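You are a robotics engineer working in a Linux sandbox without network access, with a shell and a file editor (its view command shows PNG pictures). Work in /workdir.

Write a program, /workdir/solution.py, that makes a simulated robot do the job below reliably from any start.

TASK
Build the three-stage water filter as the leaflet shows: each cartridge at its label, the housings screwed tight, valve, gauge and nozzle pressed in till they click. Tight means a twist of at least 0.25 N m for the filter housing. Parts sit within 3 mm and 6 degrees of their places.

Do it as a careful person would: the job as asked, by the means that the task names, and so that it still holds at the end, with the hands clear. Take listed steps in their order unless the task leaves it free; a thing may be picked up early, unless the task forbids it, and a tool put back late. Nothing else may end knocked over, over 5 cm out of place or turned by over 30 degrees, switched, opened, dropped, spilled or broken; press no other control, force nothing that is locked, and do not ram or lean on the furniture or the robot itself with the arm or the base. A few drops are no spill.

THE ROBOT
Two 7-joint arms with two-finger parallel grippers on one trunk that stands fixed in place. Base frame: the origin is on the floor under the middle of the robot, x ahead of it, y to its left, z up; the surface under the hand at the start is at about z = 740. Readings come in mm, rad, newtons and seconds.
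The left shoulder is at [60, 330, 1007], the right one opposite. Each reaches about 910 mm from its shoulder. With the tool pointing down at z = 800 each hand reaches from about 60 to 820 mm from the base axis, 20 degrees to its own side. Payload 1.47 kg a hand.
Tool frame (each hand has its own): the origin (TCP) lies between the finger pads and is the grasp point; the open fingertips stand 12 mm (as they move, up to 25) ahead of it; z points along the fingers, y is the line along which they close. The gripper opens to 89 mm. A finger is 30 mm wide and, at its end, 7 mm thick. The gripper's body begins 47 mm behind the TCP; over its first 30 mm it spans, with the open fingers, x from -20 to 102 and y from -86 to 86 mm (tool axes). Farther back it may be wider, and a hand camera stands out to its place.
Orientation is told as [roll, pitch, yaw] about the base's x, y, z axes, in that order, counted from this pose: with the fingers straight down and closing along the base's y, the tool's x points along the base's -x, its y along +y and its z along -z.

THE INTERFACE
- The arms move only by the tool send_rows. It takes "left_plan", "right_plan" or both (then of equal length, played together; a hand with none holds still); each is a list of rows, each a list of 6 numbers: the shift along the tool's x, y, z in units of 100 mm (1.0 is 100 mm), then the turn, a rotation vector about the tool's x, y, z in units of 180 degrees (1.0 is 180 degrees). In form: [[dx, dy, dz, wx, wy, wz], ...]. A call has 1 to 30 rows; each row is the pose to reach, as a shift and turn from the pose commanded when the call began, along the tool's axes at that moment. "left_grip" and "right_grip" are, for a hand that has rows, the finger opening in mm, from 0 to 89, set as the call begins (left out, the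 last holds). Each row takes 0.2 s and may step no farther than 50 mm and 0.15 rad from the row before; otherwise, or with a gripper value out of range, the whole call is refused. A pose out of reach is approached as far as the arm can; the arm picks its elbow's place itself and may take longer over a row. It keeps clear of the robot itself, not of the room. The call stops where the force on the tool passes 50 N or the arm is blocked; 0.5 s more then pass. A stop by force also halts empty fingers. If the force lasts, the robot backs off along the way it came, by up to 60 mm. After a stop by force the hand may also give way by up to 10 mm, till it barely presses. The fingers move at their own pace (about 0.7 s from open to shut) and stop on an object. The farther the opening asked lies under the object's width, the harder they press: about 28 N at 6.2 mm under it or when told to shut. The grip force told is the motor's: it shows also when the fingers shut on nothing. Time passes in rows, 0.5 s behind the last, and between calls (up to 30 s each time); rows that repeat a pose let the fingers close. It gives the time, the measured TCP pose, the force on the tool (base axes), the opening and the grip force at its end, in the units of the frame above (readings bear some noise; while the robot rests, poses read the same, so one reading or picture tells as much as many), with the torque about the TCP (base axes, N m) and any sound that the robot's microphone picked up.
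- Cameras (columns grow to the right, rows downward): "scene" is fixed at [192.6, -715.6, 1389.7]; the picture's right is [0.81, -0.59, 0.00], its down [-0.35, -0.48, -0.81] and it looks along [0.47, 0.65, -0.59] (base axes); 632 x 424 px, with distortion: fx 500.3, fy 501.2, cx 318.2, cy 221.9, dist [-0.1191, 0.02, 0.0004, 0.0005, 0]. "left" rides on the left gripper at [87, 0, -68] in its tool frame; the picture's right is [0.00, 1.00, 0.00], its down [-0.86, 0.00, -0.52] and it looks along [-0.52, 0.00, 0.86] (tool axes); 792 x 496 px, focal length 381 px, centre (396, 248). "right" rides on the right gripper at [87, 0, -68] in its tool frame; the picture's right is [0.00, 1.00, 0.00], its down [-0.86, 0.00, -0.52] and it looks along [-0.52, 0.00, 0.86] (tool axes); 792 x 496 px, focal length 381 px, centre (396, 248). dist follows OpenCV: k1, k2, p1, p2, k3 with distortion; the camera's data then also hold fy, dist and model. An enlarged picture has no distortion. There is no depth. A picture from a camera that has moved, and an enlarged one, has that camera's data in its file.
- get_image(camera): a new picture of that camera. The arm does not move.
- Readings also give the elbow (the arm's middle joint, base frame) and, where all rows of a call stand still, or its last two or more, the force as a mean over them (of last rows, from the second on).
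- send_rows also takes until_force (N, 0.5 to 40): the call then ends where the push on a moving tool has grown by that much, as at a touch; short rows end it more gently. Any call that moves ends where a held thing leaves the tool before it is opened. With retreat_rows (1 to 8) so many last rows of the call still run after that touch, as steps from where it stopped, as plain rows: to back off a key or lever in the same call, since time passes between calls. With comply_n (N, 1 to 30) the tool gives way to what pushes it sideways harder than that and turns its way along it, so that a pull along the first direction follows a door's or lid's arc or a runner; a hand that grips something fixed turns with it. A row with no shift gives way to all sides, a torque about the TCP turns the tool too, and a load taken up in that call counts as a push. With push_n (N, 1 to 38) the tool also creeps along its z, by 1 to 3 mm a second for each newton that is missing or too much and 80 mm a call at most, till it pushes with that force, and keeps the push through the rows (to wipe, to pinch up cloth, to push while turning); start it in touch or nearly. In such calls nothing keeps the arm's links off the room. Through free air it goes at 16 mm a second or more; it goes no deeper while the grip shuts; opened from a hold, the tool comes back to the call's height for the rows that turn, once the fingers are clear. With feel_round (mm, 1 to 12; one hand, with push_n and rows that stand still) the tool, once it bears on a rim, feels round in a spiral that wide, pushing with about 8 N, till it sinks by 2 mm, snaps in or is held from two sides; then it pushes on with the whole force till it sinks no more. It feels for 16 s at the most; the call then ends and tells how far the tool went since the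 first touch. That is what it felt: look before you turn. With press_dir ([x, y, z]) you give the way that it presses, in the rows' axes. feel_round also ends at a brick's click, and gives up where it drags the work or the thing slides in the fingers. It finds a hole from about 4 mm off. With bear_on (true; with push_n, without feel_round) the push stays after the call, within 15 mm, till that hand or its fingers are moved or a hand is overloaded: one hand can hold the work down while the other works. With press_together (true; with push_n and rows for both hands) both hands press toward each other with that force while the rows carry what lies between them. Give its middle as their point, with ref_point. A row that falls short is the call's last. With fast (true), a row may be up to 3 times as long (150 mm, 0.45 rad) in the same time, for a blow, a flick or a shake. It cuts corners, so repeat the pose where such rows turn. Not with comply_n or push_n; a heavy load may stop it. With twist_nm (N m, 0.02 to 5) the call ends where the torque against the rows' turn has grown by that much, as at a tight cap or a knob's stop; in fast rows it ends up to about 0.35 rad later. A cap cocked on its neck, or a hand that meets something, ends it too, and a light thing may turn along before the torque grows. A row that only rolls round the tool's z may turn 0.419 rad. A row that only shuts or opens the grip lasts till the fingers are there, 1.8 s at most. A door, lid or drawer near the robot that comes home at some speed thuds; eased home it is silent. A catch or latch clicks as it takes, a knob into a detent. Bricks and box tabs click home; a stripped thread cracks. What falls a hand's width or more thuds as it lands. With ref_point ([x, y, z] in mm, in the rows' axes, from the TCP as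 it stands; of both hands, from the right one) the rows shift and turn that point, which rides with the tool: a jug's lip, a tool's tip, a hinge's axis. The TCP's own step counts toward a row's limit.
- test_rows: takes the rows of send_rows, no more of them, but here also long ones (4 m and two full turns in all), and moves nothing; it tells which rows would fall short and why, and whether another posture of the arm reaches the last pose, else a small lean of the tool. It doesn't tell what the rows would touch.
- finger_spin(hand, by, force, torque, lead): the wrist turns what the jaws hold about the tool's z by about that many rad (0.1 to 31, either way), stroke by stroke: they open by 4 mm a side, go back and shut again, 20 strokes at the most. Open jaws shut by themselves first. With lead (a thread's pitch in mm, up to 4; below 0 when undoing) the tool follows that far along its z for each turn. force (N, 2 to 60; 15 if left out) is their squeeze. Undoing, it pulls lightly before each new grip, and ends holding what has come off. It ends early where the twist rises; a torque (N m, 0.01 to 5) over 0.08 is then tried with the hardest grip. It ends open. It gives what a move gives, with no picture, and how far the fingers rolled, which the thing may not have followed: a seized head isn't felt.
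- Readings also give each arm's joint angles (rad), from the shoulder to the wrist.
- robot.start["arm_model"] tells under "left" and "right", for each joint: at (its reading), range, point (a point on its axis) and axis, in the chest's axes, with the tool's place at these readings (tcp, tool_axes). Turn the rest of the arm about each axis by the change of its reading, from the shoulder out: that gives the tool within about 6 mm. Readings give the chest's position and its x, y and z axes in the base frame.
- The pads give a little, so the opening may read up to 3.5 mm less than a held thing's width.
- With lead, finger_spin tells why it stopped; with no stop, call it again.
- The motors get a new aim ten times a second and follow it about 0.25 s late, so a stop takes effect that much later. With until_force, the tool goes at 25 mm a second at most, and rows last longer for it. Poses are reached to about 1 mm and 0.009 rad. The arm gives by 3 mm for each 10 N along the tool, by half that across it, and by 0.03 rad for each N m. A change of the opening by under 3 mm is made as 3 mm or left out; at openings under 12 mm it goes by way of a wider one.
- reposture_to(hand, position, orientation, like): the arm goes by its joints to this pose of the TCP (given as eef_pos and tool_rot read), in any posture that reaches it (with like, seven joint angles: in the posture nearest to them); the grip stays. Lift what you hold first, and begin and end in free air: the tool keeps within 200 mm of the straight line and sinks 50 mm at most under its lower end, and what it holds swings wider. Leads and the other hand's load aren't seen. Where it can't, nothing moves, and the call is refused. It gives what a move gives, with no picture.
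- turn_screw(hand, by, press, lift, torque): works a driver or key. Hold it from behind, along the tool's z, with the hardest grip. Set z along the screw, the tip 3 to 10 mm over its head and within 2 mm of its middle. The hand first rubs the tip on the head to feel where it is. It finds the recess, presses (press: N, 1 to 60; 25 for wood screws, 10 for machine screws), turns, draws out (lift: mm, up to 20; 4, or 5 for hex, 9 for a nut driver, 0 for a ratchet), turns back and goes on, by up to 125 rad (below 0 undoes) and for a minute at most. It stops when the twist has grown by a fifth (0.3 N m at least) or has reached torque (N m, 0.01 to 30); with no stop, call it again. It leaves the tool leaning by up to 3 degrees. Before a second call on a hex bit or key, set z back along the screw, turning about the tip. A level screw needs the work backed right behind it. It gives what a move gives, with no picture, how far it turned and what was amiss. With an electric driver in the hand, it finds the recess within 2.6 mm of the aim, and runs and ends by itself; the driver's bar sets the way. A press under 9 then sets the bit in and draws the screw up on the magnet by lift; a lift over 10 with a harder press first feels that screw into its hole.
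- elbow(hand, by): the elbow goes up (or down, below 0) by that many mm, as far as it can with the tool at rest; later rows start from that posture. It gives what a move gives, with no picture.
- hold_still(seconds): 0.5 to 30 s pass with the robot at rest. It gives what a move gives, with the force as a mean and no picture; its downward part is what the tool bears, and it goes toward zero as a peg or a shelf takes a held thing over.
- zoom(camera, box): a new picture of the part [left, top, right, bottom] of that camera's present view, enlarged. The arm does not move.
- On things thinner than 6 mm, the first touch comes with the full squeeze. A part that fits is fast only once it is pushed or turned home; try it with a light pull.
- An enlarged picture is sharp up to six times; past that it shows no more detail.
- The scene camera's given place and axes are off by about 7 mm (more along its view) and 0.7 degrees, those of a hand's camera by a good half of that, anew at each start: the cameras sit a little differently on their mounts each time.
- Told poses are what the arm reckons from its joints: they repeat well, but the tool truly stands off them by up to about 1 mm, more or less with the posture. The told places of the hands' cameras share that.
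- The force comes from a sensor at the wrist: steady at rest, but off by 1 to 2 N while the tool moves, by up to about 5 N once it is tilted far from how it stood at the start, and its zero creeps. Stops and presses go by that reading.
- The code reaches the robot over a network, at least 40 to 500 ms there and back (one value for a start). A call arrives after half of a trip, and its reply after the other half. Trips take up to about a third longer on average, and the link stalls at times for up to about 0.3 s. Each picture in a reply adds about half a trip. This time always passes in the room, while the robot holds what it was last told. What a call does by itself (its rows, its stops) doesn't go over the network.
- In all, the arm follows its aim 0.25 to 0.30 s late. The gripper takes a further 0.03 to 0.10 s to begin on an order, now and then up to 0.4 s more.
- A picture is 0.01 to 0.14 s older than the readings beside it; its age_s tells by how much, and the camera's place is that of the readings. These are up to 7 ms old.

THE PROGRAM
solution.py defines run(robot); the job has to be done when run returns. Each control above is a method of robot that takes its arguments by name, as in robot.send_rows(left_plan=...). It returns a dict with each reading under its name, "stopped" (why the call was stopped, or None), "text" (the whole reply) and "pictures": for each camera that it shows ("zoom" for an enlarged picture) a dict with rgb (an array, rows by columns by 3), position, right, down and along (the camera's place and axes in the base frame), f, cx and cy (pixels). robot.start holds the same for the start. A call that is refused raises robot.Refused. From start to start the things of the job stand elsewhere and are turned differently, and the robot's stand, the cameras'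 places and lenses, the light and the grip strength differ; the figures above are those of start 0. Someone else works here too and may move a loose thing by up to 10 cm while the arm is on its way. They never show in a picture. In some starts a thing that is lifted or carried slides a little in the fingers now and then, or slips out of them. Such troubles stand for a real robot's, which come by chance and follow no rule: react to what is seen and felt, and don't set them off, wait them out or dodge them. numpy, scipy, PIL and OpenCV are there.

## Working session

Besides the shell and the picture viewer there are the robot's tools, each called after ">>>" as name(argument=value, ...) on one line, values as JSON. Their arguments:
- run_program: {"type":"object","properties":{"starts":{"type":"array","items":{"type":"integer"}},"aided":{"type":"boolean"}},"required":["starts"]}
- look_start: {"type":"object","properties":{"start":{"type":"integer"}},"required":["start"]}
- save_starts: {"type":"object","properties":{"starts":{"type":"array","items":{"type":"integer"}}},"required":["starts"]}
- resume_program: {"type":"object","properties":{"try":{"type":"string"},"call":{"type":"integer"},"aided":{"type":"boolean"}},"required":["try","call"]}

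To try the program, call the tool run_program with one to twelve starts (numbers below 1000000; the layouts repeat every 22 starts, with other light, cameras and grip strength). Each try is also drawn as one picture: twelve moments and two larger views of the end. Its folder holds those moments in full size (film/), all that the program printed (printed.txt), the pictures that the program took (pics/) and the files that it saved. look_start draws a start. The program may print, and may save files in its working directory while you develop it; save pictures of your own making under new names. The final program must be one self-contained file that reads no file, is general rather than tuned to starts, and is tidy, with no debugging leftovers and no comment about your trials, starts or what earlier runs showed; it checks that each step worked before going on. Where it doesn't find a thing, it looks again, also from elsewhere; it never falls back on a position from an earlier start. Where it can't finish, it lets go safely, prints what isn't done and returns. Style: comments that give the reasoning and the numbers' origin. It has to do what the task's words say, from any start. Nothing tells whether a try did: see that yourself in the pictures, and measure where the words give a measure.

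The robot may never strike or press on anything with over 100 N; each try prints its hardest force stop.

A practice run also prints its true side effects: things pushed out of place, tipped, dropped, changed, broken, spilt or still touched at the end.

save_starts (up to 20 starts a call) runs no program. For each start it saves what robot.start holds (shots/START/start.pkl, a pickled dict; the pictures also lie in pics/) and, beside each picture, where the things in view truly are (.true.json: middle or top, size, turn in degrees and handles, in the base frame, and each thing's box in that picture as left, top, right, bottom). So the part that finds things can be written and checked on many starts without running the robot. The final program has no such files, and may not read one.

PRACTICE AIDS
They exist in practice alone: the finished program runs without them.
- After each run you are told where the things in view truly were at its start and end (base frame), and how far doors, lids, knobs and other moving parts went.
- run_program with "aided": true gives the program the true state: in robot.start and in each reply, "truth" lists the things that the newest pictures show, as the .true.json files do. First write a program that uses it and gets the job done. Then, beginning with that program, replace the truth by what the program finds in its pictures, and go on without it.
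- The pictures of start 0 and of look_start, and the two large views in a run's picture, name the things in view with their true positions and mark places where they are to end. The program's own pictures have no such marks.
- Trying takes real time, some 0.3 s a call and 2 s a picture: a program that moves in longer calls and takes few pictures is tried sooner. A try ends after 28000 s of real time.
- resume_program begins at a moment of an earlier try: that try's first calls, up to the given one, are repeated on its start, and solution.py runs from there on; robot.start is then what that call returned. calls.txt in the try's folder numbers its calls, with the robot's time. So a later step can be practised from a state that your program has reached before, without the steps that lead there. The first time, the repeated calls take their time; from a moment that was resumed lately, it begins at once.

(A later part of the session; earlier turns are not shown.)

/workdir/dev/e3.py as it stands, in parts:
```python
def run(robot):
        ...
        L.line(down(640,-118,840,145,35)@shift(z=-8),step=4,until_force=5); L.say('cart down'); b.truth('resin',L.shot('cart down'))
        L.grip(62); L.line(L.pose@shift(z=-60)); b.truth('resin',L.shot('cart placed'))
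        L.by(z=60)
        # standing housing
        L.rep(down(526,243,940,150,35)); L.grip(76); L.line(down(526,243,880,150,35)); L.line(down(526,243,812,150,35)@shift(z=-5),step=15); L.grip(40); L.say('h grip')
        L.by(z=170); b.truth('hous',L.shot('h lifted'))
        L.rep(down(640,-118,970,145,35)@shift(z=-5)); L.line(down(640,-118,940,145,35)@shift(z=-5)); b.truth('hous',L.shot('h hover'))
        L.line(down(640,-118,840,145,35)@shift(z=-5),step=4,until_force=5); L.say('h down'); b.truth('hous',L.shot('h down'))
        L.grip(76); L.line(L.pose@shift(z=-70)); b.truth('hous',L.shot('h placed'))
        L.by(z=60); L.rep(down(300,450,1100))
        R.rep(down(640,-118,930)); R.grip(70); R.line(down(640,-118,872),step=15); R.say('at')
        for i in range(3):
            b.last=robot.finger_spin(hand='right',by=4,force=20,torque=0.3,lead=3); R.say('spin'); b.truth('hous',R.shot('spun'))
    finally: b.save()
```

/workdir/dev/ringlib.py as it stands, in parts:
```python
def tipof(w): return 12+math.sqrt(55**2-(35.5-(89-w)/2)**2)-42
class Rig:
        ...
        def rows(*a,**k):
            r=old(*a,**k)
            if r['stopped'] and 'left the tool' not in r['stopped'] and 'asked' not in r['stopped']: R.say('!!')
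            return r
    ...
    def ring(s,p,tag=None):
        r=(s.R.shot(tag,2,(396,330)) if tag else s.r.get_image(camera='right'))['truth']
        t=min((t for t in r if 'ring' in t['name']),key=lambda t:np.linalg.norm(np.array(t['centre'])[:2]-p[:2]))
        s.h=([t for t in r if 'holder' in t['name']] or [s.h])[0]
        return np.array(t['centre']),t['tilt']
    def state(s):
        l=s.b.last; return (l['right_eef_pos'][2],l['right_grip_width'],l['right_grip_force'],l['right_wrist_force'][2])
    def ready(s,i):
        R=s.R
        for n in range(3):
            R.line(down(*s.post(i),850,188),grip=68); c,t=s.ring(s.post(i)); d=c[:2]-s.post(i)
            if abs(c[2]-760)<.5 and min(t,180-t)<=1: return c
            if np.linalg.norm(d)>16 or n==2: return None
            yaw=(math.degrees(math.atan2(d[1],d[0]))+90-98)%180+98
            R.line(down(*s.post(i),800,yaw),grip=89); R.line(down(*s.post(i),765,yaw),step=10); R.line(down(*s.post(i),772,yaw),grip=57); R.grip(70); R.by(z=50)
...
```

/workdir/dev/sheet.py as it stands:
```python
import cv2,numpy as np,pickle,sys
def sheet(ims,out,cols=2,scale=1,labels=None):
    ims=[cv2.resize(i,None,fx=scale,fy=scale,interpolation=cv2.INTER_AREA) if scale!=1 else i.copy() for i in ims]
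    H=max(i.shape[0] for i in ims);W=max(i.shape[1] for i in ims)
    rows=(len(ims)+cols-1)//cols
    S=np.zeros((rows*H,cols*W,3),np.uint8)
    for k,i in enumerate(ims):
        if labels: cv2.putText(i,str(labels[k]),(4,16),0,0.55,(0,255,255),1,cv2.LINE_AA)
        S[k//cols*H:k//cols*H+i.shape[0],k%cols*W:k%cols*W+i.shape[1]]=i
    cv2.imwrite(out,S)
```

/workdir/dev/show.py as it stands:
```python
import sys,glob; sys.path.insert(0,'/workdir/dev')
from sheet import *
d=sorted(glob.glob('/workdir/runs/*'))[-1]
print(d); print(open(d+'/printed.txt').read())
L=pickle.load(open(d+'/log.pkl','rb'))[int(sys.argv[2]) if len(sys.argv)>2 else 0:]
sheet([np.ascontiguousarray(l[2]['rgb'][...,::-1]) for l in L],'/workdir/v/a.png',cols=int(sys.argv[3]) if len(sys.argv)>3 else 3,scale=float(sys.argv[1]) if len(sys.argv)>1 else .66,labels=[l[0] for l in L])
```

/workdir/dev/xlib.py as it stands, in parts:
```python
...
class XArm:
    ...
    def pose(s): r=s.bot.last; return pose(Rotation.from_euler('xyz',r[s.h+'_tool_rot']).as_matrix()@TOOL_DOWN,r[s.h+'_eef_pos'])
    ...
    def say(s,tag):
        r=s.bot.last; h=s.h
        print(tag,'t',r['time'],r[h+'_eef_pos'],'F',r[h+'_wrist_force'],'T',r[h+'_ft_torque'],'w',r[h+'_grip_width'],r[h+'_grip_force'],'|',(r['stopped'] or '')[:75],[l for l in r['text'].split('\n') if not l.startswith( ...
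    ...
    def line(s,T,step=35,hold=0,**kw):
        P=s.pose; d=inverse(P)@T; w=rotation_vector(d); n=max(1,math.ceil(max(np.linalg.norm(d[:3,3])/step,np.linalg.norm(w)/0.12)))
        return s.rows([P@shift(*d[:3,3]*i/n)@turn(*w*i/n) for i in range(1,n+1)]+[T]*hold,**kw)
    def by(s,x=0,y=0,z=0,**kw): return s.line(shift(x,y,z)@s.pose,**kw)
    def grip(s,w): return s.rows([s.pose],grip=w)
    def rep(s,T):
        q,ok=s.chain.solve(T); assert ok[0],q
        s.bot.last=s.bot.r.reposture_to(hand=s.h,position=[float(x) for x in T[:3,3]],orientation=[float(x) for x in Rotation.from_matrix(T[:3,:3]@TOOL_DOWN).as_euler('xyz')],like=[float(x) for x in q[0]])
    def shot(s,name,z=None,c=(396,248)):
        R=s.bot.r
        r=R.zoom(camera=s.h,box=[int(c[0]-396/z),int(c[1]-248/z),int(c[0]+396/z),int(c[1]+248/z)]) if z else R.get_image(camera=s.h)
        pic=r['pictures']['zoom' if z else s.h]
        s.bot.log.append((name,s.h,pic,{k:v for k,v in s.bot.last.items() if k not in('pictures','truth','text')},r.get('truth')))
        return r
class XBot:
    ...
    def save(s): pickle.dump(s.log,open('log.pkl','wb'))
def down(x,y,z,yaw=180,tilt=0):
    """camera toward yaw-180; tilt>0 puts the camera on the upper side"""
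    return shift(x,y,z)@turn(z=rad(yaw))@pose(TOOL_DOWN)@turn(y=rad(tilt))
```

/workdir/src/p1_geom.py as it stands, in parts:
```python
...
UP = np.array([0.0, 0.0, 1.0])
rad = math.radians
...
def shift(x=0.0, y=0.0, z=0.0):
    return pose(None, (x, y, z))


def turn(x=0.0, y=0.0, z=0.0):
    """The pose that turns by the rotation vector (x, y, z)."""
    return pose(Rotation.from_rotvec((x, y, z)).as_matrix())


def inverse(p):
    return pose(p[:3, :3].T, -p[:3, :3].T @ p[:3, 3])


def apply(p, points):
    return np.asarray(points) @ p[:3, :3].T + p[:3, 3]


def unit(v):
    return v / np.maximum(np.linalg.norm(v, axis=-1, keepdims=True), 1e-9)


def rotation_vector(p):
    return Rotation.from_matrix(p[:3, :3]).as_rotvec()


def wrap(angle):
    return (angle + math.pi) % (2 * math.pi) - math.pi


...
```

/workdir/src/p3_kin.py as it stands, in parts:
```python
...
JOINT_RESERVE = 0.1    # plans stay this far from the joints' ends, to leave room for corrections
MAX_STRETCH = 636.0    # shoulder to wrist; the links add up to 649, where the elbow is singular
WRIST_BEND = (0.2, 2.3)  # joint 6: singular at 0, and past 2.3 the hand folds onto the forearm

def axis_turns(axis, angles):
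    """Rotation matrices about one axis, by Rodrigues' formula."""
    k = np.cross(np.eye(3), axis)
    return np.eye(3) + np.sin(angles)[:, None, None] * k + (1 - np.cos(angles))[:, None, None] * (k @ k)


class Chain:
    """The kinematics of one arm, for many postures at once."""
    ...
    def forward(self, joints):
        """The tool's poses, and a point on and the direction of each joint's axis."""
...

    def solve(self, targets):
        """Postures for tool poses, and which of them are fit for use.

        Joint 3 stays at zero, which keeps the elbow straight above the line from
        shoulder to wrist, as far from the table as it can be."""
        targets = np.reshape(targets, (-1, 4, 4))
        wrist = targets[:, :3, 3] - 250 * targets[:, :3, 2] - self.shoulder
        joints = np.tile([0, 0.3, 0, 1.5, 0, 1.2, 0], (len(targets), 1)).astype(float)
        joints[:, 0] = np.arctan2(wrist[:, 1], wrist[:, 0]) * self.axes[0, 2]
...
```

>>> run_program(starts=[66,0], aided=true)

```text
start 66: the program ran to its end; ended at 195 s after 170 calls; force stops 0; side effects: none; picture: runs/021_start66/film.png
truly, at the start (base frame, mm): seal ring middle [507.0, -322.0, 760.0], turned -82.0 degrees; core tube middle [540.0, -414.0, 790.0], turned -103.0 degrees; sediment cartridge middle [763.0, 261.0, 776.0], turned -169.0 degrees; seal ring middle [596.0, -309.0, 760.0], turned -82.0 degrees; core tube middle [588.0, -425.0, 790.0], turned -103.0 degrees; carbon cartridge middle [810.0, 196.0, 776.0], turned -28.0 degrees; seal ring middle [685.0, -296.0, 760.0], turned -82.0 degrees; core tube middle [637.0, -436.0, 790.0], turned -103.0 degrees; resin cartridge middle [635.0, 271.0, 776.0], turned -55.0 degrees; filter housing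 middle [549.0, 388.0, 767.0], turned 31.0 degrees; filter housing middle [526.0, 243.0, 787.0], turned -114.0 degrees; filter housing middle [735.0, 376.0, 767.0], turned 156.0 degrees; inlet valve middle [786.0, 50.0, 748.0], turned 143.0 degrees; pressure gauge middle [884.0, -150.0, 762.0], turned -117.0 degrees; outlet nozzle middle [886.0, -254.0, 747.0], turned -96.0 degrees; seal holder middle [596.0, -309.0, 750.0], turned -82.0 degrees
truly, at the end (base frame, mm): seal ring middle [635.0, -379.0, 742.0], turned 112.0 degrees; core tube middle [540.0, -414.0, 790.0], turned -103.0 degrees; sediment cartridge middle [763.0, 261.0, 776.0], turned -169.0 degrees; seal ring middle [604.0, -333.0, 758.0], turned 67.0 degrees; core tube middle [588.0, -425.0, 790.0], turned -103.0 degrees; carbon cartridge middle [810.0, 196.0, 776.0], turned -28.0 degrees; seal ring middle [640.0, 58.0, 772.0], turned -74.0 degrees; core tube middle [637.0, -436.0, 790.0], turned -103.0 degrees; resin cartridge middle [635.0, 271.0, 776.0], turned -55.0 degrees; filter housing middle [549.0, 388.0, 767.0], turned 31.0 degrees; filter housing middle [526.0, 243.0, 787.0], turned -114.0 degrees; filter housing middle [735.0, 376.0, 767.0], turned 156.0 degrees; inlet valve middle [786.0, 50.0, 748.0], turned 143.0 degrees; pressure gauge middle [884.0, -150.0, 762.0], turned -117.0 degrees; outlet nozzle middle [886.0, -254.0, 747.0], turned -96.0 degrees; fitting block middle [775.0, -150.0, 751.0], turned 180.0 degrees
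0 (45, 777.3, 7) (781.2, 45.6) (786.4, 45.2) cocked [-0.  3.] z 761.0 tilt 7 grip (785.8, 9.7) rel [  1.3 -22.1  23.9] tilt 6 9.7 -> [-1. -0.  0.] 0
1 (47, 777.3, 7) (782.7, 46.8) (785.2, 46.8) cocked [-56.   3.] z 758.0 tilt 159 grip (786.8, 9.2) rel [-3.2 22.8 27.8] tilt 160 9.2 -> [-1. -1.  0.] 180
2 (45, 777.3, 8) (782.7, 43.5) (784.1, 44.0) cocked [0. 2.] z 760.0 tilt 0
3 (45, 777.3, 9) (784.0, 44.8) (784.4, 44.8) cocked [88. 14.] z 760.0 tilt 180 grip (786.3, 0.0) rel [ 1.5 24.2 98. ] tilt 180 0.0
4 (47, 777.3, 8) (783.1, 45.6) (784.7, 48.0) cocked [  2. -11.] z 759.0 tilt 152 grip (786.1, 0.0) rel [  0.1 -20.3  98.7] tilt 152 0.0
5 (45, 777.3, 6) (783.6, 45.2) (785.3, 45.2) cocked [  1. -12.] z 759.0 tilt 29 grip (786.6, 9.9) rel [ 1.3 20.9 28.3] tilt 27 9.9 -> [-1. -0.  0.] 0
8 (45, 777.3, 7) (781.6, 45.2) (784.5, 44.4) cocked [  0. -16.] z 757.0 tilt 27 grip (786.3, 9.7) rel [ 0.2 21.4 28.2] tilt 27 9.7 -> [0. 0. 0.] 0

start 0: the program crashed; ended at 98 s after 72 calls; force stops 1, the hardest at 50 N; side effects: trio seal is still touched; picture: runs/021_start0/film.png
truly, at the start (base frame, mm): seal ring middle [507.0, -322.0, 760.0], turned -82.0 degrees; core tube middle [540.0, -414.0, 790.0], turned -103.0 degrees; sediment cartridge middle [763.0, 261.0, 776.0], turned -169.0 degrees; seal ring middle [596.0, -309.0, 760.0], turned -82.0 degrees; core tube middle [588.0, -425.0, 790.0], turned -103.0 degrees; carbon cartridge middle [810.0, 196.0, 776.0], turned -28.0 degrees; seal ring middle [685.0, -296.0, 760.0], turned -82.0 degrees; core tube middle [637.0, -436.0, 790.0], turned -103.0 degrees; resin cartridge middle [635.0, 271.0, 776.0], turned -55.0 degrees; filter housing middle [549.0, 388.0, 767.0], turned 31.0 degrees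; filter housing middle [526.0, 243.0, 787.0], turned -114.0 degrees; filter housing middle [735.0, 376.0, 767.0], turned 156.0 degrees; inlet valve middle [786.0, 50.0, 748.0], turned 143.0 degrees; pressure gauge middle [884.0, -150.0, 762.0], turned -117.0 degrees; outlet nozzle middle [886.0, -254.0, 747.0], turned -96.0 degrees; seal holder middle [596.0, -309.0, 750.0], turned -82.0 degrees
truly, at the end (base frame, mm): seal ring middle [449.0, -397.0, 742.0], turned 6.0 degrees; core tube middle [540.0, -414.0, 790.0], turned -103.0 degrees; sediment cartridge middle [763.0, 261.0, 776.0], turned -169.0 degrees; seal ring middle [597.0, -310.0, 762.0], turned -74.0 degrees; core tube middle [588.0, -425.0, 790.0], turned -103.0 degrees; carbon cartridge middle [810.0, 196.0, 776.0], turned -28.0 degrees; seal ring middle [687.0, -305.0, 760.0], turned -80.0 degrees; core tube middle [637.0, -436.0, 790.0], turned -103.0 degrees; resin cartridge middle [635.0, 271.0, 776.0], turned -55.0 degrees; filter housing middle [549.0, 388.0, 767.0], turned 31.0 degrees; filter housing middle [526.0, 243.0, 787.0], turned -114.0 degrees; filter housing middle [735.0, 376.0, 767.0], turned 156.0 degrees; inlet valve middle [786.0, 50.0, 748.0], turned 143.0 degrees; pressure gauge middle [884.0, -150.0, 762.0], turned -117.0 degrees; outlet nozzle middle [886.0, -254.0, 747.0], turned -96.0 degrees; seal holder middle [597.0, -316.0, 750.0], turned -83.0 degrees
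0 (45, 777.3, 7) (781.1, 44.8) (784.9, 44.8) cocked [89. 14.] z 760.0 tilt 0
1 (47, 777.3, 7) (783.3, 47.2) (785.2, 46.9) cocked [  1. -12.] z 759.0 tilt 31 grip (786.5, 10.5) rel [ 0.5 19.6 26.7] tilt 31 10.1 -> [-1.  0.  0.] 0
!! t 62.6 [684.2, -297.3, 781.7] F [0.4, 0.4, -0.1] T [-0.04, 0.03, 0.0] w 44.8 0.5 | stopped in row 1 (right hand): the force on the tool passed its limit at 50 ['stops so far: 1, the hardest at 50 N']
2 (45, 777.3, 8) (782.0, 45.5) (785.5, 44.4) cocked [  0. -13.] z 758.0 tilt 28 grip (785.8, 10.1) rel [ 0.2 20.6 27.3] tilt 26 10.1 -> [ 0. -6.  0.] 0
Traceback (most recent call last):
  File "solution.py", line 382, in run
    R.line(down(p[0],p[1],top,188),step=2); s2=g.state(); R.grip(76); R.by(z=50)
    ~~~~~~^^^^^^^^^^^^^^^^^^^^^^^^^^^^^^^^
  File "solution.py", line 309, in line
    return s.rows([P@shift(*d[:3,3]*i/n)@turn(*w*i/n) for i in range(1,n+1)]+[T]*hold,**kw)
           ~~~~~~^^^^^^^^^^^^^^^^^^^^^^^^^^^^^^^^^^^^^^^^^^^^^^^^^^^^^^^^^^^^^^^^^^^^^^^^^^
  File "solution.py", line 337, in rows
    r=old(*a,**k)
  File "solution.py", line 306, in rows
    s.bot.last=s.bot.r.send_rows(**a,**kw); return s.bot.last
               ~~~~~~~~~~~~~~~~~^^^^^^^^^^
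Refused: the rows must be a list of 1 to 30 entries
```

```bash
cd /workdir && sed -i 's|n=max(1,math.ceil(max(np.linalg.norm(d\[:3,3\])/step,np.linalg.norm(w)/0.12)))|n=min(30-hold,max(1,math.ceil(max(np.linalg.norm(d[:3,3])/step,np.linalg.norm(w)/0.12))))|' dev/xlib.py && cat > dev/e4.py <<'EOF'
def run(robot):
    g=Rig(robot); R=g.R
    V=[('roll',53,10,6),('push',),('roll',53,14,7),('push',),('roll',53.5,10,7),('push',),('roll',52.5,12,6),('push',),('roll',53,8,6),('push',),('roll',53,12,8),('push',)]
    try:
      for k,m in enumerate(V):
        i=k%3; c=g.ready(i)
        if c is None: continue
        x,y=c[:2]; T=down(x,y,776.5,188); u,v=T[:3,0],T[:3,1]; post=np.r_[g.post(i),0]
        if m[0]=='roll':
            R.line(down(x,y,800,188),step=25,grip=66); R.line(T,step=8,hold=1); R.grip(m[1])
            pivot=c+26*v; ax=np.cross(UP,v)
            P=[shift(*(pivot+m[3]*v*max(0,2*s-1)))@turn(*ax*rad(m[2])*min(1,1.5*s))@shift(*-pivot)@T for s in np.linspace(0,1,9)[1:]]
            R.rows(P); s1=g.state(); R.grip(72)
        else:
            at=lambda r,z: down(*(post+(40-r)*v+(z+tipof(80))*UP),188)
            R.line(at(33,780),step=25,grip=80); R.line(at(33,752),step=8,hold=1); R.line(at(27,752.5),step=3)
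            R.rows([at(27-6.5*s,752.5+9.3*s) for s in np.linspace(0,1,7)[1:]]); s1=g.state()
        R.by(z=50)
        c,t=g.ring(g.post(i)); off=c[:2]-g.post(i); t=min(t,180-t)
        out=f'{k} {m} {s1} cocked {off.round()} z {c[2]} tilt {t} holder {(g.post(i)-post[:2]).round()}'
        if 4<t and np.linalg.norm(off)<20:
            e=np.r_[unit(off),0]; yaw=(math.degrees(math.atan2(e[1],e[0]))+90-98)%180+98
            p=c-23.6*math.cos(rad(t))*e
            R.line(down(p[0],p[1],805,yaw),step=15,grip=20); R.line(down(p[0],p[1],761.3+tipof(9),yaw),step=5,hold=1); R.grip(0)
            R.by(z=12,step=3); R.by(z=60)
            c,t=g.ring(g.post(i)); rel=apply(inverse(R.pose),c); out+=f' rel {rel.round(1)} tilt {t} {g.state()[1]}'
            if c[2]>800:
                post,top=g.post(i),761
                dd=(R.pose[:3,3]-c)[:2]
                R.line(down(*(post+dd),top+30+tipof(9),yaw),step=15); R.line(down(*(post+dd),top+tipof(9),yaw),step=3,until_force=2); R.grip(20); R.by(z=60)
        print(out)
    finally: g.b.save()
EOF
cat src/p1_geom.py src/p3_kin.py dev/xlib.py dev/ringlib.py dev/e4.py > solution.py
```

```text
(no output)
```

>>> run_program(starts=[66,0], aided=true)

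```text
start 66: the program ran to its end; ended at 232 s after 195 calls; force stops 0; side effects: none; picture: runs/022_start66/film.png
truly, at the start (base frame, mm): seal ring middle [507.0, -322.0, 760.0], turned -82.0 degrees; core tube middle [540.0, -414.0, 790.0], turned -103.0 degrees; sediment cartridge middle [763.0, 261.0, 776.0], turned -169.0 degrees; seal ring middle [596.0, -309.0, 760.0], turned -82.0 degrees; core tube middle [588.0, -425.0, 790.0], turned -103.0 degrees; carbon cartridge middle [810.0, 196.0, 776.0], turned -28.0 degrees; seal ring middle [685.0, -296.0, 760.0], turned -82.0 degrees; core tube middle [637.0, -436.0, 790.0], turned -103.0 degrees; resin cartridge middle [635.0, 271.0, 776.0], turned -55.0 degrees; filter housing middle [549.0, 388.0, 767.0], turned 31.0 degrees; filter housing middle [526.0, 243.0, 787.0], turned -114.0 degrees; filter housing middle [735.0, 376.0, 767.0], turned 156.0 degrees; inlet valve middle [786.0, 50.0, 748.0], turned 143.0 degrees; pressure gauge middle [884.0, -150.0, 762.0], turned -117.0 degrees; outlet nozzle middle [886.0, -254.0, 747.0], turned -96.0 degrees; seal holder middle [596.0, -309.0, 750.0], turned -82.0 degrees
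truly, at the end (base frame, mm): seal ring middle [515.0, -340.0, 760.0], turned -71.0 degrees; core tube middle [540.0, -435.0, 790.0], turned -90.0 degrees; sediment cartridge middle [763.0, 261.0, 776.0], turned -169.0 degrees; seal ring middle [603.0, -327.0, 760.0], turned -77.0 degrees; core tube middle [589.0, -438.0, 790.0], turned -99.0 degrees; carbon cartridge middle [810.0, 196.0, 776.0], turned -28.0 degrees; seal ring middle [693.0, -317.0, 761.0], turned -68.0 degrees; core tube middle [639.0, -436.0, 790.0], turned -109.0 degrees; resin cartridge middle [635.0, 271.0, 776.0], turned -55.0 degrees; filter housing middle [549.0, 388.0, 767.0], turned 31.0 degrees; filter housing middle [526.0, 243.0, 787.0], turned -114.0 degrees; filter housing middle [735.0, 376.0, 767.0], turned 156.0 degrees; inlet valve middle [786.0, 50.0, 748.0], turned 143.0 degrees; outlet nozzle middle [886.0, -254.0, 747.0], turned -96.0 degrees; seal holder middle [603.0, -327.0, 750.0], turned -82.0 degrees; tube block middle [589.0, -437.0, 755.0], turned -94.0 degrees
0 ('roll', 53, 10, 6) (780.4, 55.2, 4.0, -0.3) cocked [ 1. -6.] z 761.0 tilt 8 holder [0. 1.] rel [ 0.9 23.4 23.1] tilt 6 10.4
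1 ('push',) (777.1, 79.9, 0.4, 0.0) cocked [ 1. -5.] z 761.0 tilt 8 holder [ 0. -4.] rel [ 0.3 24.2 24.3] tilt 6 9.9
2 ('roll', 53, 14, 7) (782.4, 52.8, 0.0, -0.2) cocked [-0. -3.] z 761.0 tilt 6 holder [0. 0.] rel [ 0.9 23.6 24.1] tilt 5 9.2
3 ('push',) (777.6, 79.7, 0.0, -0.3) cocked [ 1. -5.] z 761.0 tilt 8 holder [ 0. -4.] rel [ 1.1 23.4 24.4] tilt 7 9.9
4 ('roll', 53.5, 10, 7) (781.0, 53.2, 0.0, 0.1) cocked [-1. -1.] z 760.0 tilt 0 holder [0. 0.]
5 ('push',) (776.6, 79.9, 0.0, -0.2) cocked [ 1. -4.] z 761.0 tilt 5 holder [ 0. -4.] rel [ 1.1 24.1 24.4] tilt 5 9.9
6 ('roll', 52.5, 12, 6) (781.7, 52.8, 0.2, -0.5) cocked [-1. -1.] z 760.0 tilt 0 holder [0. 0.]
7 ('push',) (777.7, 79.7, 0.0, -0.1) cocked [ 1. -5.] z 761.0 tilt 8 holder [ 1. -4.] rel [ 0.9 24.1 24.3] tilt 5 9.9
8 ('roll', 53, 8, 6) (780.1, 55.2, 5.4, -0.2) cocked [ 0. -6.] z 761.0 tilt 9 holder [0. 0.] rel [ 0.6 23.6 24.4] tilt 8 9.2
9 ('push',) (777.0, 79.9, 0.0, -0.2) cocked [ 1. -4.] z 761.0 tilt 7 holder [ 1. -4.] rel [ 1.1 23.9 22.6] tilt 6 9.2
10 ('roll', 53, 12, 8) (781.7, 52.8, 0.0, -0.1) cocked [ 1. -3.] z 761.0 tilt 5 holder [-1.  1.] rel [ 1.1 23.5 22.8] tilt 4 9.9
11 ('push',) (777.5, 79.7, 0.1, -0.1) cocked [ 1. -3.] z 761.0 tilt 3 holder [ 1. -6.]

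start 0: the program ran to its end; ended at 303 s after 205 calls; force stops 0; side effects: none; picture: runs/022_start0/film.png
truly, at the start (base frame, mm): seal ring middle [507.0, -322.0, 760.0], turned -82.0 degrees; core tube middle [540.0, -414.0, 790.0], turned -103.0 degrees; sediment cartridge middle [763.0, 261.0, 776.0], turned -169.0 degrees; seal ring middle [596.0, -309.0, 760.0], turned -82.0 degrees; core tube middle [588.0, -425.0, 790.0], turned -103.0 degrees; carbon cartridge middle [810.0, 196.0, 776.0], turned -28.0 degrees; seal ring middle [685.0, -296.0, 760.0], turned -82.0 degrees; core tube middle [637.0, -436.0, 790.0], turned -103.0 degrees; resin cartridge middle [635.0, 271.0, 776.0], turned -55.0 degrees; filter housing middle [549.0, 388.0, 767.0], turned 31.0 degrees; filter housing middle [526.0, 243.0, 787.0], turned -114.0 degrees; filter housing middle [735.0, 376.0, 767.0], turned 156.0 degrees; inlet valve middle [786.0, 50.0, 748.0], turned 143.0 degrees; pressure gauge middle [884.0, -150.0, 762.0], turned -117.0 degrees; outlet nozzle middle [886.0, -254.0, 747.0], turned -96.0 degrees; seal holder middle [596.0, -309.0, 750.0], turned -82.0 degrees
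truly, at the end (base frame, mm): seal ring middle [510.0, -336.0, 760.0], turned -72.0 degrees; core tube middle [539.0, -429.0, 790.0], turned -96.0 degrees; sediment cartridge middle [763.0, 261.0, 776.0], turned -169.0 degrees; seal ring middle [599.0, -321.0, 760.0], turned -84.0 degrees; core tube middle [588.0, -435.0, 790.0], turned -96.0 degrees; carbon cartridge middle [810.0, 196.0, 776.0], turned -28.0 degrees; seal ring middle [688.0, -308.0, 760.0], turned -66.0 degrees; core tube middle [638.0, -440.0, 790.0], turned -96.0 degrees; resin cartridge middle [635.0, 271.0, 776.0], turned -55.0 degrees; filter housing middle [549.0, 388.0, 767.0], turned 31.0 degrees; filter housing middle [526.0, 243.0, 787.0], turned -114.0 degrees; filter housing middle [735.0, 376.0, 767.0], turned 156.0 degrees; inlet valve middle [786.0, 50.0, 748.0], turned 143.0 degrees; outlet nozzle middle [886.0, -254.0, 747.0], turned -96.0 degrees; seal holder middle [599.0, -322.0, 750.0], turned -82.0 degrees; fitting block middle [775.0, -150.0, 751.0], turned 180.0 degrees
0 ('roll', 53, 10, 6) (779.8, 55.6, 10.4, 0.1) cocked [ 2. -8.] z 760.0 tilt 13 holder [0. 1.] rel [ 0.5 22.5 25.7] tilt 12 10.5
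1 ('push',) (777.7, 80.1, 0.0, -0.4) cocked [ 1. -5.] z 761.0 tilt 8 holder [ 0. -3.] rel [-0.1 23.  25.4] tilt 7 10.1
2 ('roll', 53, 14, 7) (781.9, 50.0, 0.2, -0.4) cocked [-1.  0.] z 760.0 tilt 0 holder [1. 0.]
3 ('push',) (777.2, 80.1, 0.0, -0.8) cocked [-0. -5.] z 761.0 tilt 7 holder [ 0. -3.] rel [ 1.8 22.6 24.3] tilt 6 9.1
4 ('roll', 53.5, 10, 7) (781.1, 55.6, 6.9, -0.7) cocked [ 1. -7.] z 761.0 tilt 10 holder [0. 0.] rel [ 0.2 22.8 24.1] tilt 8 10.5
5 ('push',) (777.5, 80.1, 0.1, -0.6) cocked [ 1. -5.] z 761.0 tilt 7 holder [ 0. -4.] rel [ 0.9 23.6 24.2] tilt 6 10.1
6 ('roll', 52.5, 12, 6) (781.2, 54.2, 5.3, -0.6) cocked [ 1. -6.] z 761.0 tilt 9 holder [1. 0.] rel [ 1.3 23.7 24.4] tilt 8 10.1
7 ('push',) (777.4, 80.1, 0.0, -0.7) cocked [ 2. -5.] z 761.0 tilt 8 holder [ 0. -3.] rel [ 1.1 23.1 23.9] tilt 4 9.1
8 ('roll', 53, 8, 6) (780.1, 52.1, 0.3, 0.5) cocked [-1. -7.] z 761.0 tilt 11 holder [-1.  0.] rel [ 1.2 22.6 25. ] tilt 10 10.5
9 ('push',) (776.2, 80.1, 0.1, -0.2) cocked [ 1. -3.] z 761.0 tilt 2 holder [ 0. -5.]
10 ('roll', 53, 12, 8) (781.2, 55.6, 5.9, -0.7) cocked [ 1. -5.] z 761.0 tilt 8 holder [ 0. -1.] rel [ 0.3 23.  24.7] tilt 6 10.1
11 ('push',) (778.0, 80.1, 0.0, -0.2) cocked [-1. -4.] z 761.0 tilt 7 holder [ 0. -3.] rel [ 1.3 22.9 24.4] tilt 6 9.4
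```

```bash
cd /workdir && cat > dev/e5.py <<'EOF'
def tipof(w): return 12+math.sqrt(55**2-(35.5-(89-w)/2)**2)-42
def run(robot):
    b=XBot(robot); R=b.R; L=b.L
    def tr(A,name,tag,z=None):
        r=A.shot(tag,z,(396,300)); T=[(t['centre'],t['yaw'],t['tilt']) for t in r['truth'] if name in t['name'] and (name!='hous' or t['centre'][1]<100)]; print('   ',T); return T
    try:
        R.by(z=60)
        L.rep(down(526,243,940,150,35)); L.grip(76); L.line(down(526,243,880,150,35)); L.line(down(526,243,812,150,35)@shift(z=-5),step=15); L.grip(40)
        L.by(z=170); R.rep(down(300,-450,1100))
        L.rep(down(640,-118,970,145,35)@shift(z=-5)); L.line(down(640,-118,880,145,35)@shift(z=-5))
        L.line(down(640,-118,840,145,35)@shift(z=-5),step=4,until_force=5); L.say('h down')
        L.grip(76); L.line(L.pose@shift(z=-70)); tr(L,'hous','h placed')
        L.by(z=60); L.rep(down(300,450,1100))
        R.rep(down(640,-118,930)); R.grip(70); R.line(down(640,-118,872),step=15); R.say('at')
        b.last=robot.finger_spin(hand='right',by=31,force=20,torque=0.3,lead=3); print(b.last['text']); tr(R,'hous','spun')
        for tq in(0.3,0.5,0.8):
            R.grip(40); P=R.pose
            R.rows([P@turn(z=0.04*i) for i in range(1,21)],twist_nm=tq); R.say(f'twist {tq}'); print('   turned',rotation_vector(inverse(P)@R.pose).round(3))
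            R.grip(64); tr(R,'hous','twisted')
        R.by(z=80); R.rep(down(300,-450,1100))
        # valve: top toward 53 deg; the tool leans toward the stem
        a=np.array([math.cos(rad(53)),math.sin(rad(53)),0]); L.rep(down(700,100,950,150,20)); tr(L,'valve','valve',3)
    finally: b.save()
EOF
cat src/p1_geom.py src/p3_kin.py dev/xlib.py dev/e5.py > solution.py
```

```text
(no output)
```

>>> resume_program(try="020_start44", call=185, aided=true)

```text
start 44: the program ran to its end; ended at 396 s after 37 calls; force stops 0; side effects: none; picture: runs/023_start44/film.png
truly, at the start (base frame, mm): seal ring middle [507.0, -322.0, 760.0], turned -82.0 degrees; core tube middle [540.0, -414.0, 790.0], turned -103.0 degrees; sediment cartridge middle [763.0, 261.0, 776.0], turned -169.0 degrees; seal ring middle [596.0, -309.0, 760.0], turned -82.0 degrees; core tube middle [588.0, -425.0, 790.0], turned -103.0 degrees; carbon cartridge middle [810.0, 196.0, 776.0], turned -28.0 degrees; seal ring middle [685.0, -296.0, 760.0], turned -82.0 degrees; core tube middle [637.0, -436.0, 790.0], turned -103.0 degrees; resin cartridge middle [635.0, 271.0, 776.0], turned -55.0 degrees; filter housing middle [549.0, 388.0, 767.0], turned 31.0 degrees; filter housing middle [526.0, 243.0, 787.0], turned -114.0 degrees; filter housing middle [735.0, 376.0, 767.0], turned 156.0 degrees; inlet valve middle [786.0, 50.0, 748.0], turned 143.0 degrees; pressure gauge middle [884.0, -150.0, 762.0], turned -117.0 degrees; outlet nozzle middle [886.0, -254.0, 747.0], turned -96.0 degrees; seal holder middle [596.0, -309.0, 750.0], turned -82.0 degrees
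truly, at the end (base frame, mm): seal ring middle [640.0, -117.0, 772.0], turned -95.0 degrees; core tube middle [540.0, -414.0, 790.0], turned -103.0 degrees; sediment cartridge middle [763.0, 261.0, 776.0], turned -169.0 degrees; seal ring middle [598.0, -312.0, 761.0], turned -84.0 degrees; core tube middle [588.0, -425.0, 790.0], turned -103.0 degrees; carbon cartridge middle [810.0, 196.0, 776.0], turned -28.0 degrees; seal ring middle [640.0, 58.0, 772.0], turned -79.0 degrees; core tube middle [637.0, -436.0, 790.0], turned -103.0 degrees; resin cartridge middle [635.0, 271.0, 776.0], turned -55.0 degrees; filter housing middle [549.0, 388.0, 767.0], turned 31.0 degrees; filter housing middle [640.0, -118.0, 821.0], turned 58.0 degrees; filter housing middle [735.0, 376.0, 767.0], turned 156.0 degrees; inlet valve middle [786.0, 50.0, 748.0], turned 143.0 degrees; pressure gauge middle [884.0, -150.0, 762.0], turned -117.0 degrees; outlet nozzle middle [886.0, -254.0, 747.0], turned -96.0 degrees; leaflet middle [955.0, 172.0, 873.0], turned -89.0 degrees
h down t 290.0 [637.5, -116.3, 858.0] F [2.1, -0.2, 0.2] T [-0.01, 0.21, -0.1] w 53.0 27.7 | stopped in row 9 (left hand): the force on the tool changed by as much as w 
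    [([640.0, -118.0, 828.0], -119.0, 0)]
at t 304.5 [640.1, -118.1, 872.4] F [-0.5, -0.4, 0.8] T [0.04, -0.09, 0.0] w 70.0 0.1 |  
time: 373.9
left_eef_pos: [299.7, 449.7, 1100.0]
left_tool_rot: [-0.002, 0.004, 3.14]
left_wrist_force: [-0.2, 0.2, -0.3]
left_mean force: [-0.3, 0.14, -0.24]
left_ft_torque: [-0.02, -0.04, -0.01]
left_grip_width: 75.5
left_grip_force: 0.1
left_joint angles: [-0.438, -0.707, -0.017, 2.264, -0.01, 1.581, -0.452]
left_elbow: [-77.0, 266.9, 1264.1]
right_eef_pos: [639.4, -118.9, 867.4]
right_tool_rot: [0.005, -0.001, -2.292]
right_wrist_force: [0.0, -0.4, 0.3]
right_mean force: [-0.03, -0.29, 0.34]
right_ft_torque: [0.05, -0.01, 0.02]
right_grip_width: 66.6
right_grip_force: 0.2
right_joint angles: [0.194, 0.597, 0.204, 1.515, -0.14, 1.042, -0.417]
right_elbow: [261.1, -280.0, 1220.0]
chest position: [0.1, 0.0, 1006.9]
chest axes: [[1.0, 0.0, 0.0], [0.0, 1.0, 0.0], [0.0, 0.0, 1.0]]
fingers rolled: 15.76
strokes: 8
stopped: the twist at the wrist rose to the torque asked for
    [([640.0, -118.0, 821.0], 59.0, 0)]
twist 0.3 t 377.4 [639.8, -118.6, 867.3] F [2.3, -0.4, 0.8] T [0.63, 0.74, -0.19] w 52.4 27.9 | stopped in row 2 (right hand): the torque grew by the amount asked; the com 
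   turned [ 0.001 -0.001  0.015]
    [([640.0, -118.0, 821.0], 59.0, 0)]
twist 0.5 t 382.0 [639.9, -118.5, 867.2] F [0.1, 1.9, 0.3] T [-0.17, -0.36, -0.5] w 52.4 28.0 | stopped in row 2 (right hand): the torque grew by the amount asked; the com 
   turned [ 0.002 -0.     0.019]
    [([640.0, -118.0, 821.0], 59.0, 0)]
twist 0.8 t 386.9 [640.1, -118.0, 867.1] F [0.9, 0.9, 0.2] T [0.02, -0.04, -0.61] w 52.4 27.9 | stopped in row 3 (right hand): the torque grew by the amount asked; the com 
   turned [ 0.002 -0.     0.02 ]
    [([640.0, -118.0, 821.0], 58.0, 0)]
    [([786.0, 50.0, 748.0], 143.0, 90)]
```

```bash
cd /workdir && tail -1 runs/023_start44/calls.txt; cat > dev/e5.py <<'EOF'
def tipof(w): return 12+math.sqrt(55**2-(35.5-(89-w)/2)**2)-42
def run(robot):
    b=XBot(robot); R=b.R; L=b.L
    def tr(A,name,tag,z=None):
        r=A.shot(tag,z,(396,300)); T=[(t['centre'],t['yaw'],t['tilt']) for t in r['truth'] if name in t['name']]; print('   ',T); return T[0] if T else None
    try:
        L.rep(down(300,450,1100))
        zdir=np.array([math.cos(rad(174)),math.sin(rad(174)),0]); O=pose(np.column_stack([np.cross(UP,zdir),UP,zdir]),np.array([894.5,-244.8,749.5])-33*zdir)
        G=down(894.5,-244.8,749.5,174,50)@shift(10,0,5.3-tipof(19))
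        R.rep(shift(z=90)@G@shift(z=-30)); R.grip(40); R.line(shift(z=25)@G); tr(R,'nozzle','pre'); R.line(G,step=6,until_force=8); R.grip(0); R.say('grip')
        R.by(z=90); tr(R,'nozzle','lifted'); H=inverse(G)@O
        opts=[]
        for psi in range(0,360,15):
            T=shift(640,-198,786)@turn(z=rad(psi))@inverse(H); q,ok=R.chain.solve([T,shift(z=100)@T])
            if ok.all(): opts.append((psi,T,q[0])); print(psi,T[:3,2].round(2),q[0].round(2))
        psi,T,q=min(opts,key=lambda o:abs(o[2][4])+abs(o[2][5]-1.2)-2*o[1][1,2])
        R.rep(shift(z=100)@T); R.line(shift(z=12)@T); c,yaw,tilt=tr(R,'nozzle','hover')
        ax=np.array(c[:2])-10.2*np.array([math.cos(rad(yaw)),math.sin(rad(yaw))]); print('axis',ax,psi)
        R.by(640-ax[0],-198-ax[1],0); tr(R,'nozzle','hover2',2)
        R.by(z=-28,step=2,until_force=4); R.say('down'); tr(R,'nozzle','down',2)
    finally: b.save()
EOF
cat src/p1_geom.py src/p3_kin.py dev/xlib.py dev/e5.py > solution.py
```

```text
222 396.0 s zoom
```

>>> resume_program(try="023_start44", call=221, aided=true)

```text
start 44: the program crashed; ended at 398 s after 1 calls; force stops 0; side effects: none; picture: runs/024_start44/film.png
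truly, at the start (base frame, mm): seal ring middle [507.0, -322.0, 760.0], turned -82.0 degrees; core tube middle [540.0, -414.0, 790.0], turned -103.0 degrees; sediment cartridge middle [763.0, 261.0, 776.0], turned -169.0 degrees; seal ring middle [596.0, -309.0, 760.0], turned -82.0 degrees; core tube middle [588.0, -425.0, 790.0], turned -103.0 degrees; carbon cartridge middle [810.0, 196.0, 776.0], turned -28.0 degrees; seal ring middle [685.0, -296.0, 760.0], turned -82.0 degrees; core tube middle [637.0, -436.0, 790.0], turned -103.0 degrees; resin cartridge middle [635.0, 271.0, 776.0], turned -55.0 degrees; filter housing middle [549.0, 388.0, 767.0], turned 31.0 degrees; filter housing middle [526.0, 243.0, 787.0], turned -114.0 degrees; filter housing middle [735.0, 376.0, 767.0], turned 156.0 degrees; inlet valve middle [786.0, 50.0, 748.0], turned 143.0 degrees; pressure gauge middle [884.0, -150.0, 762.0], turned -117.0 degrees; outlet nozzle middle [886.0, -254.0, 747.0], turned -96.0 degrees; seal holder middle [596.0, -309.0, 750.0], turned -82.0 degrees
truly, at the end (base frame, mm): core tube middle [540.0, -414.0, 790.0], turned -103.0 degrees; sediment cartridge middle [763.0, 261.0, 776.0], turned -169.0 degrees; seal ring middle [598.0, -312.0, 761.0], turned -84.0 degrees; core tube middle [588.0, -425.0, 790.0], turned -103.0 degrees; carbon cartridge middle [810.0, 196.0, 776.0], turned -28.0 degrees; seal ring middle [640.0, 58.0, 772.0], turned -79.0 degrees; core tube middle [637.0, -436.0, 790.0], turned -103.0 degrees; resin cartridge middle [635.0, 271.0, 776.0], turned -55.0 degrees; filter housing middle [549.0, 388.0, 767.0], turned 31.0 degrees; filter housing middle [640.0, -118.0, 821.0], turned 58.0 degrees; filter housing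 middle [735.0, 376.0, 767.0], turned 156.0 degrees; inlet valve middle [786.0, 50.0, 748.0], turned 143.0 degrees; pressure gauge middle [884.0, -150.0, 762.0], turned -117.0 degrees; outlet nozzle middle [886.0, -254.0, 747.0], turned -96.0 degrees
Traceback (most recent call last):
  File "solution.py", line 340, in run
    R.rep(shift(z=90)@G@shift(z=-30)); R.grip(40); R.line(shift(z=25)@G); tr(R,'nozzle','pre'); R.line(G,step=6,until_force=8); R.grip(0); R.say('grip')
    ~~~~~^^^^^^^^^^^^^^^^^^^^^^^^^^^^
  File "solution.py", line 313, in rep
    q,ok=s.chain.solve(T); assert ok[0],q
                                  ~~^^^
AssertionError: [[ 0.07372947  0.90651434  0.          1.28050037 -0.99266558  0.16309071
   1.10212918]]
```

```bash
cd /workdir && python3 dev/show.py 0.55 0 3 | cut -c1-200 | head -1
```

```text
/workdir/runs/024_start44Traceback (most recent call last):
  File "/workdir/dev/show.py", line 6, in <module>
    sheet([np.ascontiguousarray(l[2]['rgb'][...,::-1]) for l in L],'/workdir/v/a.png',cols=int(sys.argv[3]) if len(sys.argv)>3 else 3,scale=float(sys.argv[1]) if len(sys.argv)>1 else .66,labels=[l[0] for l in L])
    ~~~~~^^^^^^^^^^^^^^^^^^^^^^^^^^^^^^^^^^^^^^^^^^^^^^^^^^^^^^^^^^^^^^^^^^^^^^^^^^^^^^^^^^^^^^^^^^^^^^^^^^^^^^^^^^^^^^^^^^^^^^^^^^^^^^^^^^^^^^^^^^^^^^^^^^^^^^^^^^^^^^^^^^^^^^^^^^^^^^^^^^^^^^^^^^^^^^^^^^^^^^^^^^^
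  File "/workdir/dev/sheet.py", line 4, in sheet
    H=max(i.shape[0] for i in ims);W=max(i.shape[1] for i in ims)
ValueError: max() iterable argument is empty
```

View /workdir/v/a.png

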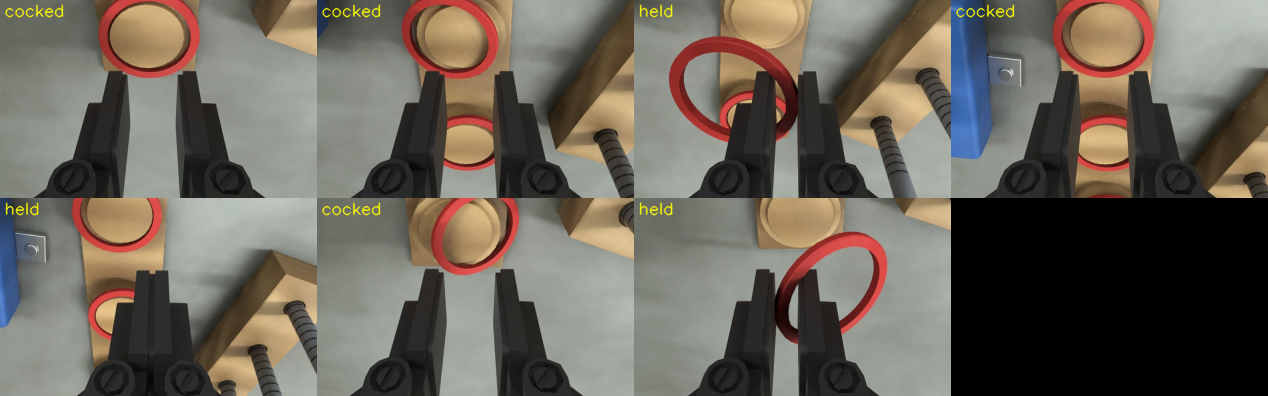

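```bash
cd /workdir && python3 - <<'EOF'
s=open('src/p3_kin.py').read()
a=s.index('    def solve(self, targets):')
s=s[:a]+'''    def slopes(self, joints):
        """The tool's poses and how each joint moves it; 300 mm weigh as much as one radian."""
        tools, points, axes = self.forward(joints)
        return tools, np.concatenate([np.cross(axes, tools[:, None, :3, 3] - points) / 300, axes], 2)

    def solve(self, targets, seeds=None):
        """Postures for tool poses, and which of them are fit for use."""
        targets = np.reshape(targets, (-1, 4, 4))
        joints = self.first_guess(targets) if seeds is None else np.array(np.broadcast_to(seeds, (len(targets), 7)))
        busy = np.arange(len(targets))
        for _ in range(30):
            tools, slopes = self.slopes(joints[busy])
            error = np.hstack([(targets[busy, :3, 3] - tools[:, :3, 3]) / 300, Rotation.from_matrix(
                targets[busy, :3, :3] @ tools[:, :3, :3].transpose(0, 2, 1)).as_rotvec()])
            far = np.linalg.norm(error, axis=1) > 1e-3
            busy = busy[far]
            if not len(busy):
                break
            slopes = slopes[far] * WILLING[:, None]
            step = WILLING * np.linalg.solve(slopes @ slopes.transpose(0, 2, 1) + 1e-3 * np.eye(7),
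                                             slopes @ error[far, :, None])[..., 0]
            joints[busy] += step / np.maximum(1, np.abs(step).max(1, keepdims=True) / 0.4)
            joints[busy, 3] = np.maximum(joints[busy, 3], 0.4)
        if seeds is None:
            joints[:, 6] = wrap(joints[:, 6])
        good = ((joints > self.limits[:, 0] + JOINT_RESERVE) & (joints < self.limits[:, 1] - JOINT_RESERVE)).all(1)
        good &= (joints[:, 5] > WRIST_BEND[0]) & (joints[:, 5] < WRIST_BEND[1])
        good &= self.ease(joints) > LEAST_EASE
        good[busy] = False
        return joints, good

    def first_guess(self, targets):
        """The elbow straight above the line from shoulder to wrist, far from the table."""
        wrist = targets[:, :3, 3] - 250 * targets[:, :3, 2] - self.shoulder
        joints = np.tile([0, 0.3, 0, 1.5, 0, 1.2, 0], (len(targets), 1)).astype(float)
        joints[:, 0] = np.arctan2(wrist[:, 1], wrist[:, 0]) * self.axes[0, 2]
        # The last joint only rolls the tool, so it is set at once and not searched for.
        tools, _, axes = self.forward(joints)
        joints[:, 6] = np.arctan2((np.cross(tools[:, :3, 0], targets[:, :3, 0]) * axes[:, 6]).sum(1),
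                                  (tools[:, :3, 0] * targets[:, :3, 0]).sum(1))
        return joints

    def ease(self, joints):
        """How readily the tool moves in its hardest direction: zero in a singular posture."""
        return np.linalg.svd(self.slopes(joints)[1], compute_uv=False)[:, -1]
'''
a=s.index('MAX_STRETCH'); b=s.index('def axis_turns')
s=s[:a]+'''LEAST_EASE = 0.1       # reached with the elbow some 10 mm short of its full stretch
WRIST_BEND = (-1.2, 2.3)  # joint 6: beyond these the hand folds onto the forearm
WILLING = np.array([1, 1, 0.3, 1, 0.6, 1, 1])  # joint 3 swings the elbow aside, so it is spared


'''+s[b:]
open('src/p3_kin.py','w').write(s)
EOF
cat > /tmp/t.py <<'EOF'
exec(open('src/p1_geom.py').read()); exec(open('src/p3_kin.py').read()); exec(open('dev/xlib.py').read())
import time
st=pickle.load(open('shots/0/start.pkl','rb')); ch=Chain(st['arm_model']['right'],pose(None,st['chest position']))
print(np.round(ch.limits,2).tolist())
for lean in(-40,0,20,35,50,70,90):
    row=[]
    for r in range(400,960,20):
        T=down(60+r,-330,780,180+(8 if lean>30 else 0),lean); q,ok=ch.solve(T); tools,pts,_=ch.forward(q)
        err=np.linalg.norm(tools[0,:3,3]-T[:3,3])
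        if err<1: row.append(f'{r}:{ch.ease(q)[0]:.2f}')
    print(lean,' '.join(row[::3]+row[-3:]))
T=np.array([down(np.random.uniform(400,900),np.random.uniform(-600,100),800,np.random.uniform(0,360),np.random.uniform(-50,60)) for i in range(2000)])
t=time.time(); q,ok=ch.solve(T); print(time.time()-t,ok.mean(),np.abs(q[ok]).max(0).round(2),np.abs(q[ok]).mean(0).round(2))
EOF
python3 /tmp/t.py
```

```text
[[-3.05, 3.05], [-2.02, 2.06], [-3.05, 3.05], [-0.05, 3.16], [-3.05, 3.05], [-1.66, 3.11], [-3.05, 3.05]]
-40 400:0.39 460:0.32 520:0.19 500:0.24 520:0.19 540:0.11
0 400:0.32 460:0.38 520:0.41 580:0.37 640:0.30 700:0.18 680:0.23 700:0.18 720:0.08
20 400:0.04 460:0.12 520:0.19 580:0.26 640:0.34 700:0.35 760:0.25 760:0.25 780:0.19 800:0.09
35 400:0.20 460:0.19 520:0.21 580:0.20 640:0.22 700:0.26 760:0.31 820:0.22 800:0.28 820:0.22 840:0.12
50 400:0.28 460:0.31 520:0.33 580:0.33 640:0.31 700:0.28 760:0.25 820:0.24 820:0.24 840:0.23 860:0.16
70 400:0.38 460:0.41 520:0.41 580:0.41 640:0.40 700:0.37 760:0.32 820:0.25 820:0.25 840:0.20 860:0.12
90 400:0.51 460:0.51 520:0.50 580:0.48 640:0.44 700:0.37 760:0.27 760:0.27 780:0.22 800:0.15
0.13092494010925293 0.611 [1.6  1.33 1.11 3.03 2.74 2.06 2.95] [0.36 0.58 0.07 1.81 0.53 0.82 1.59]
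```

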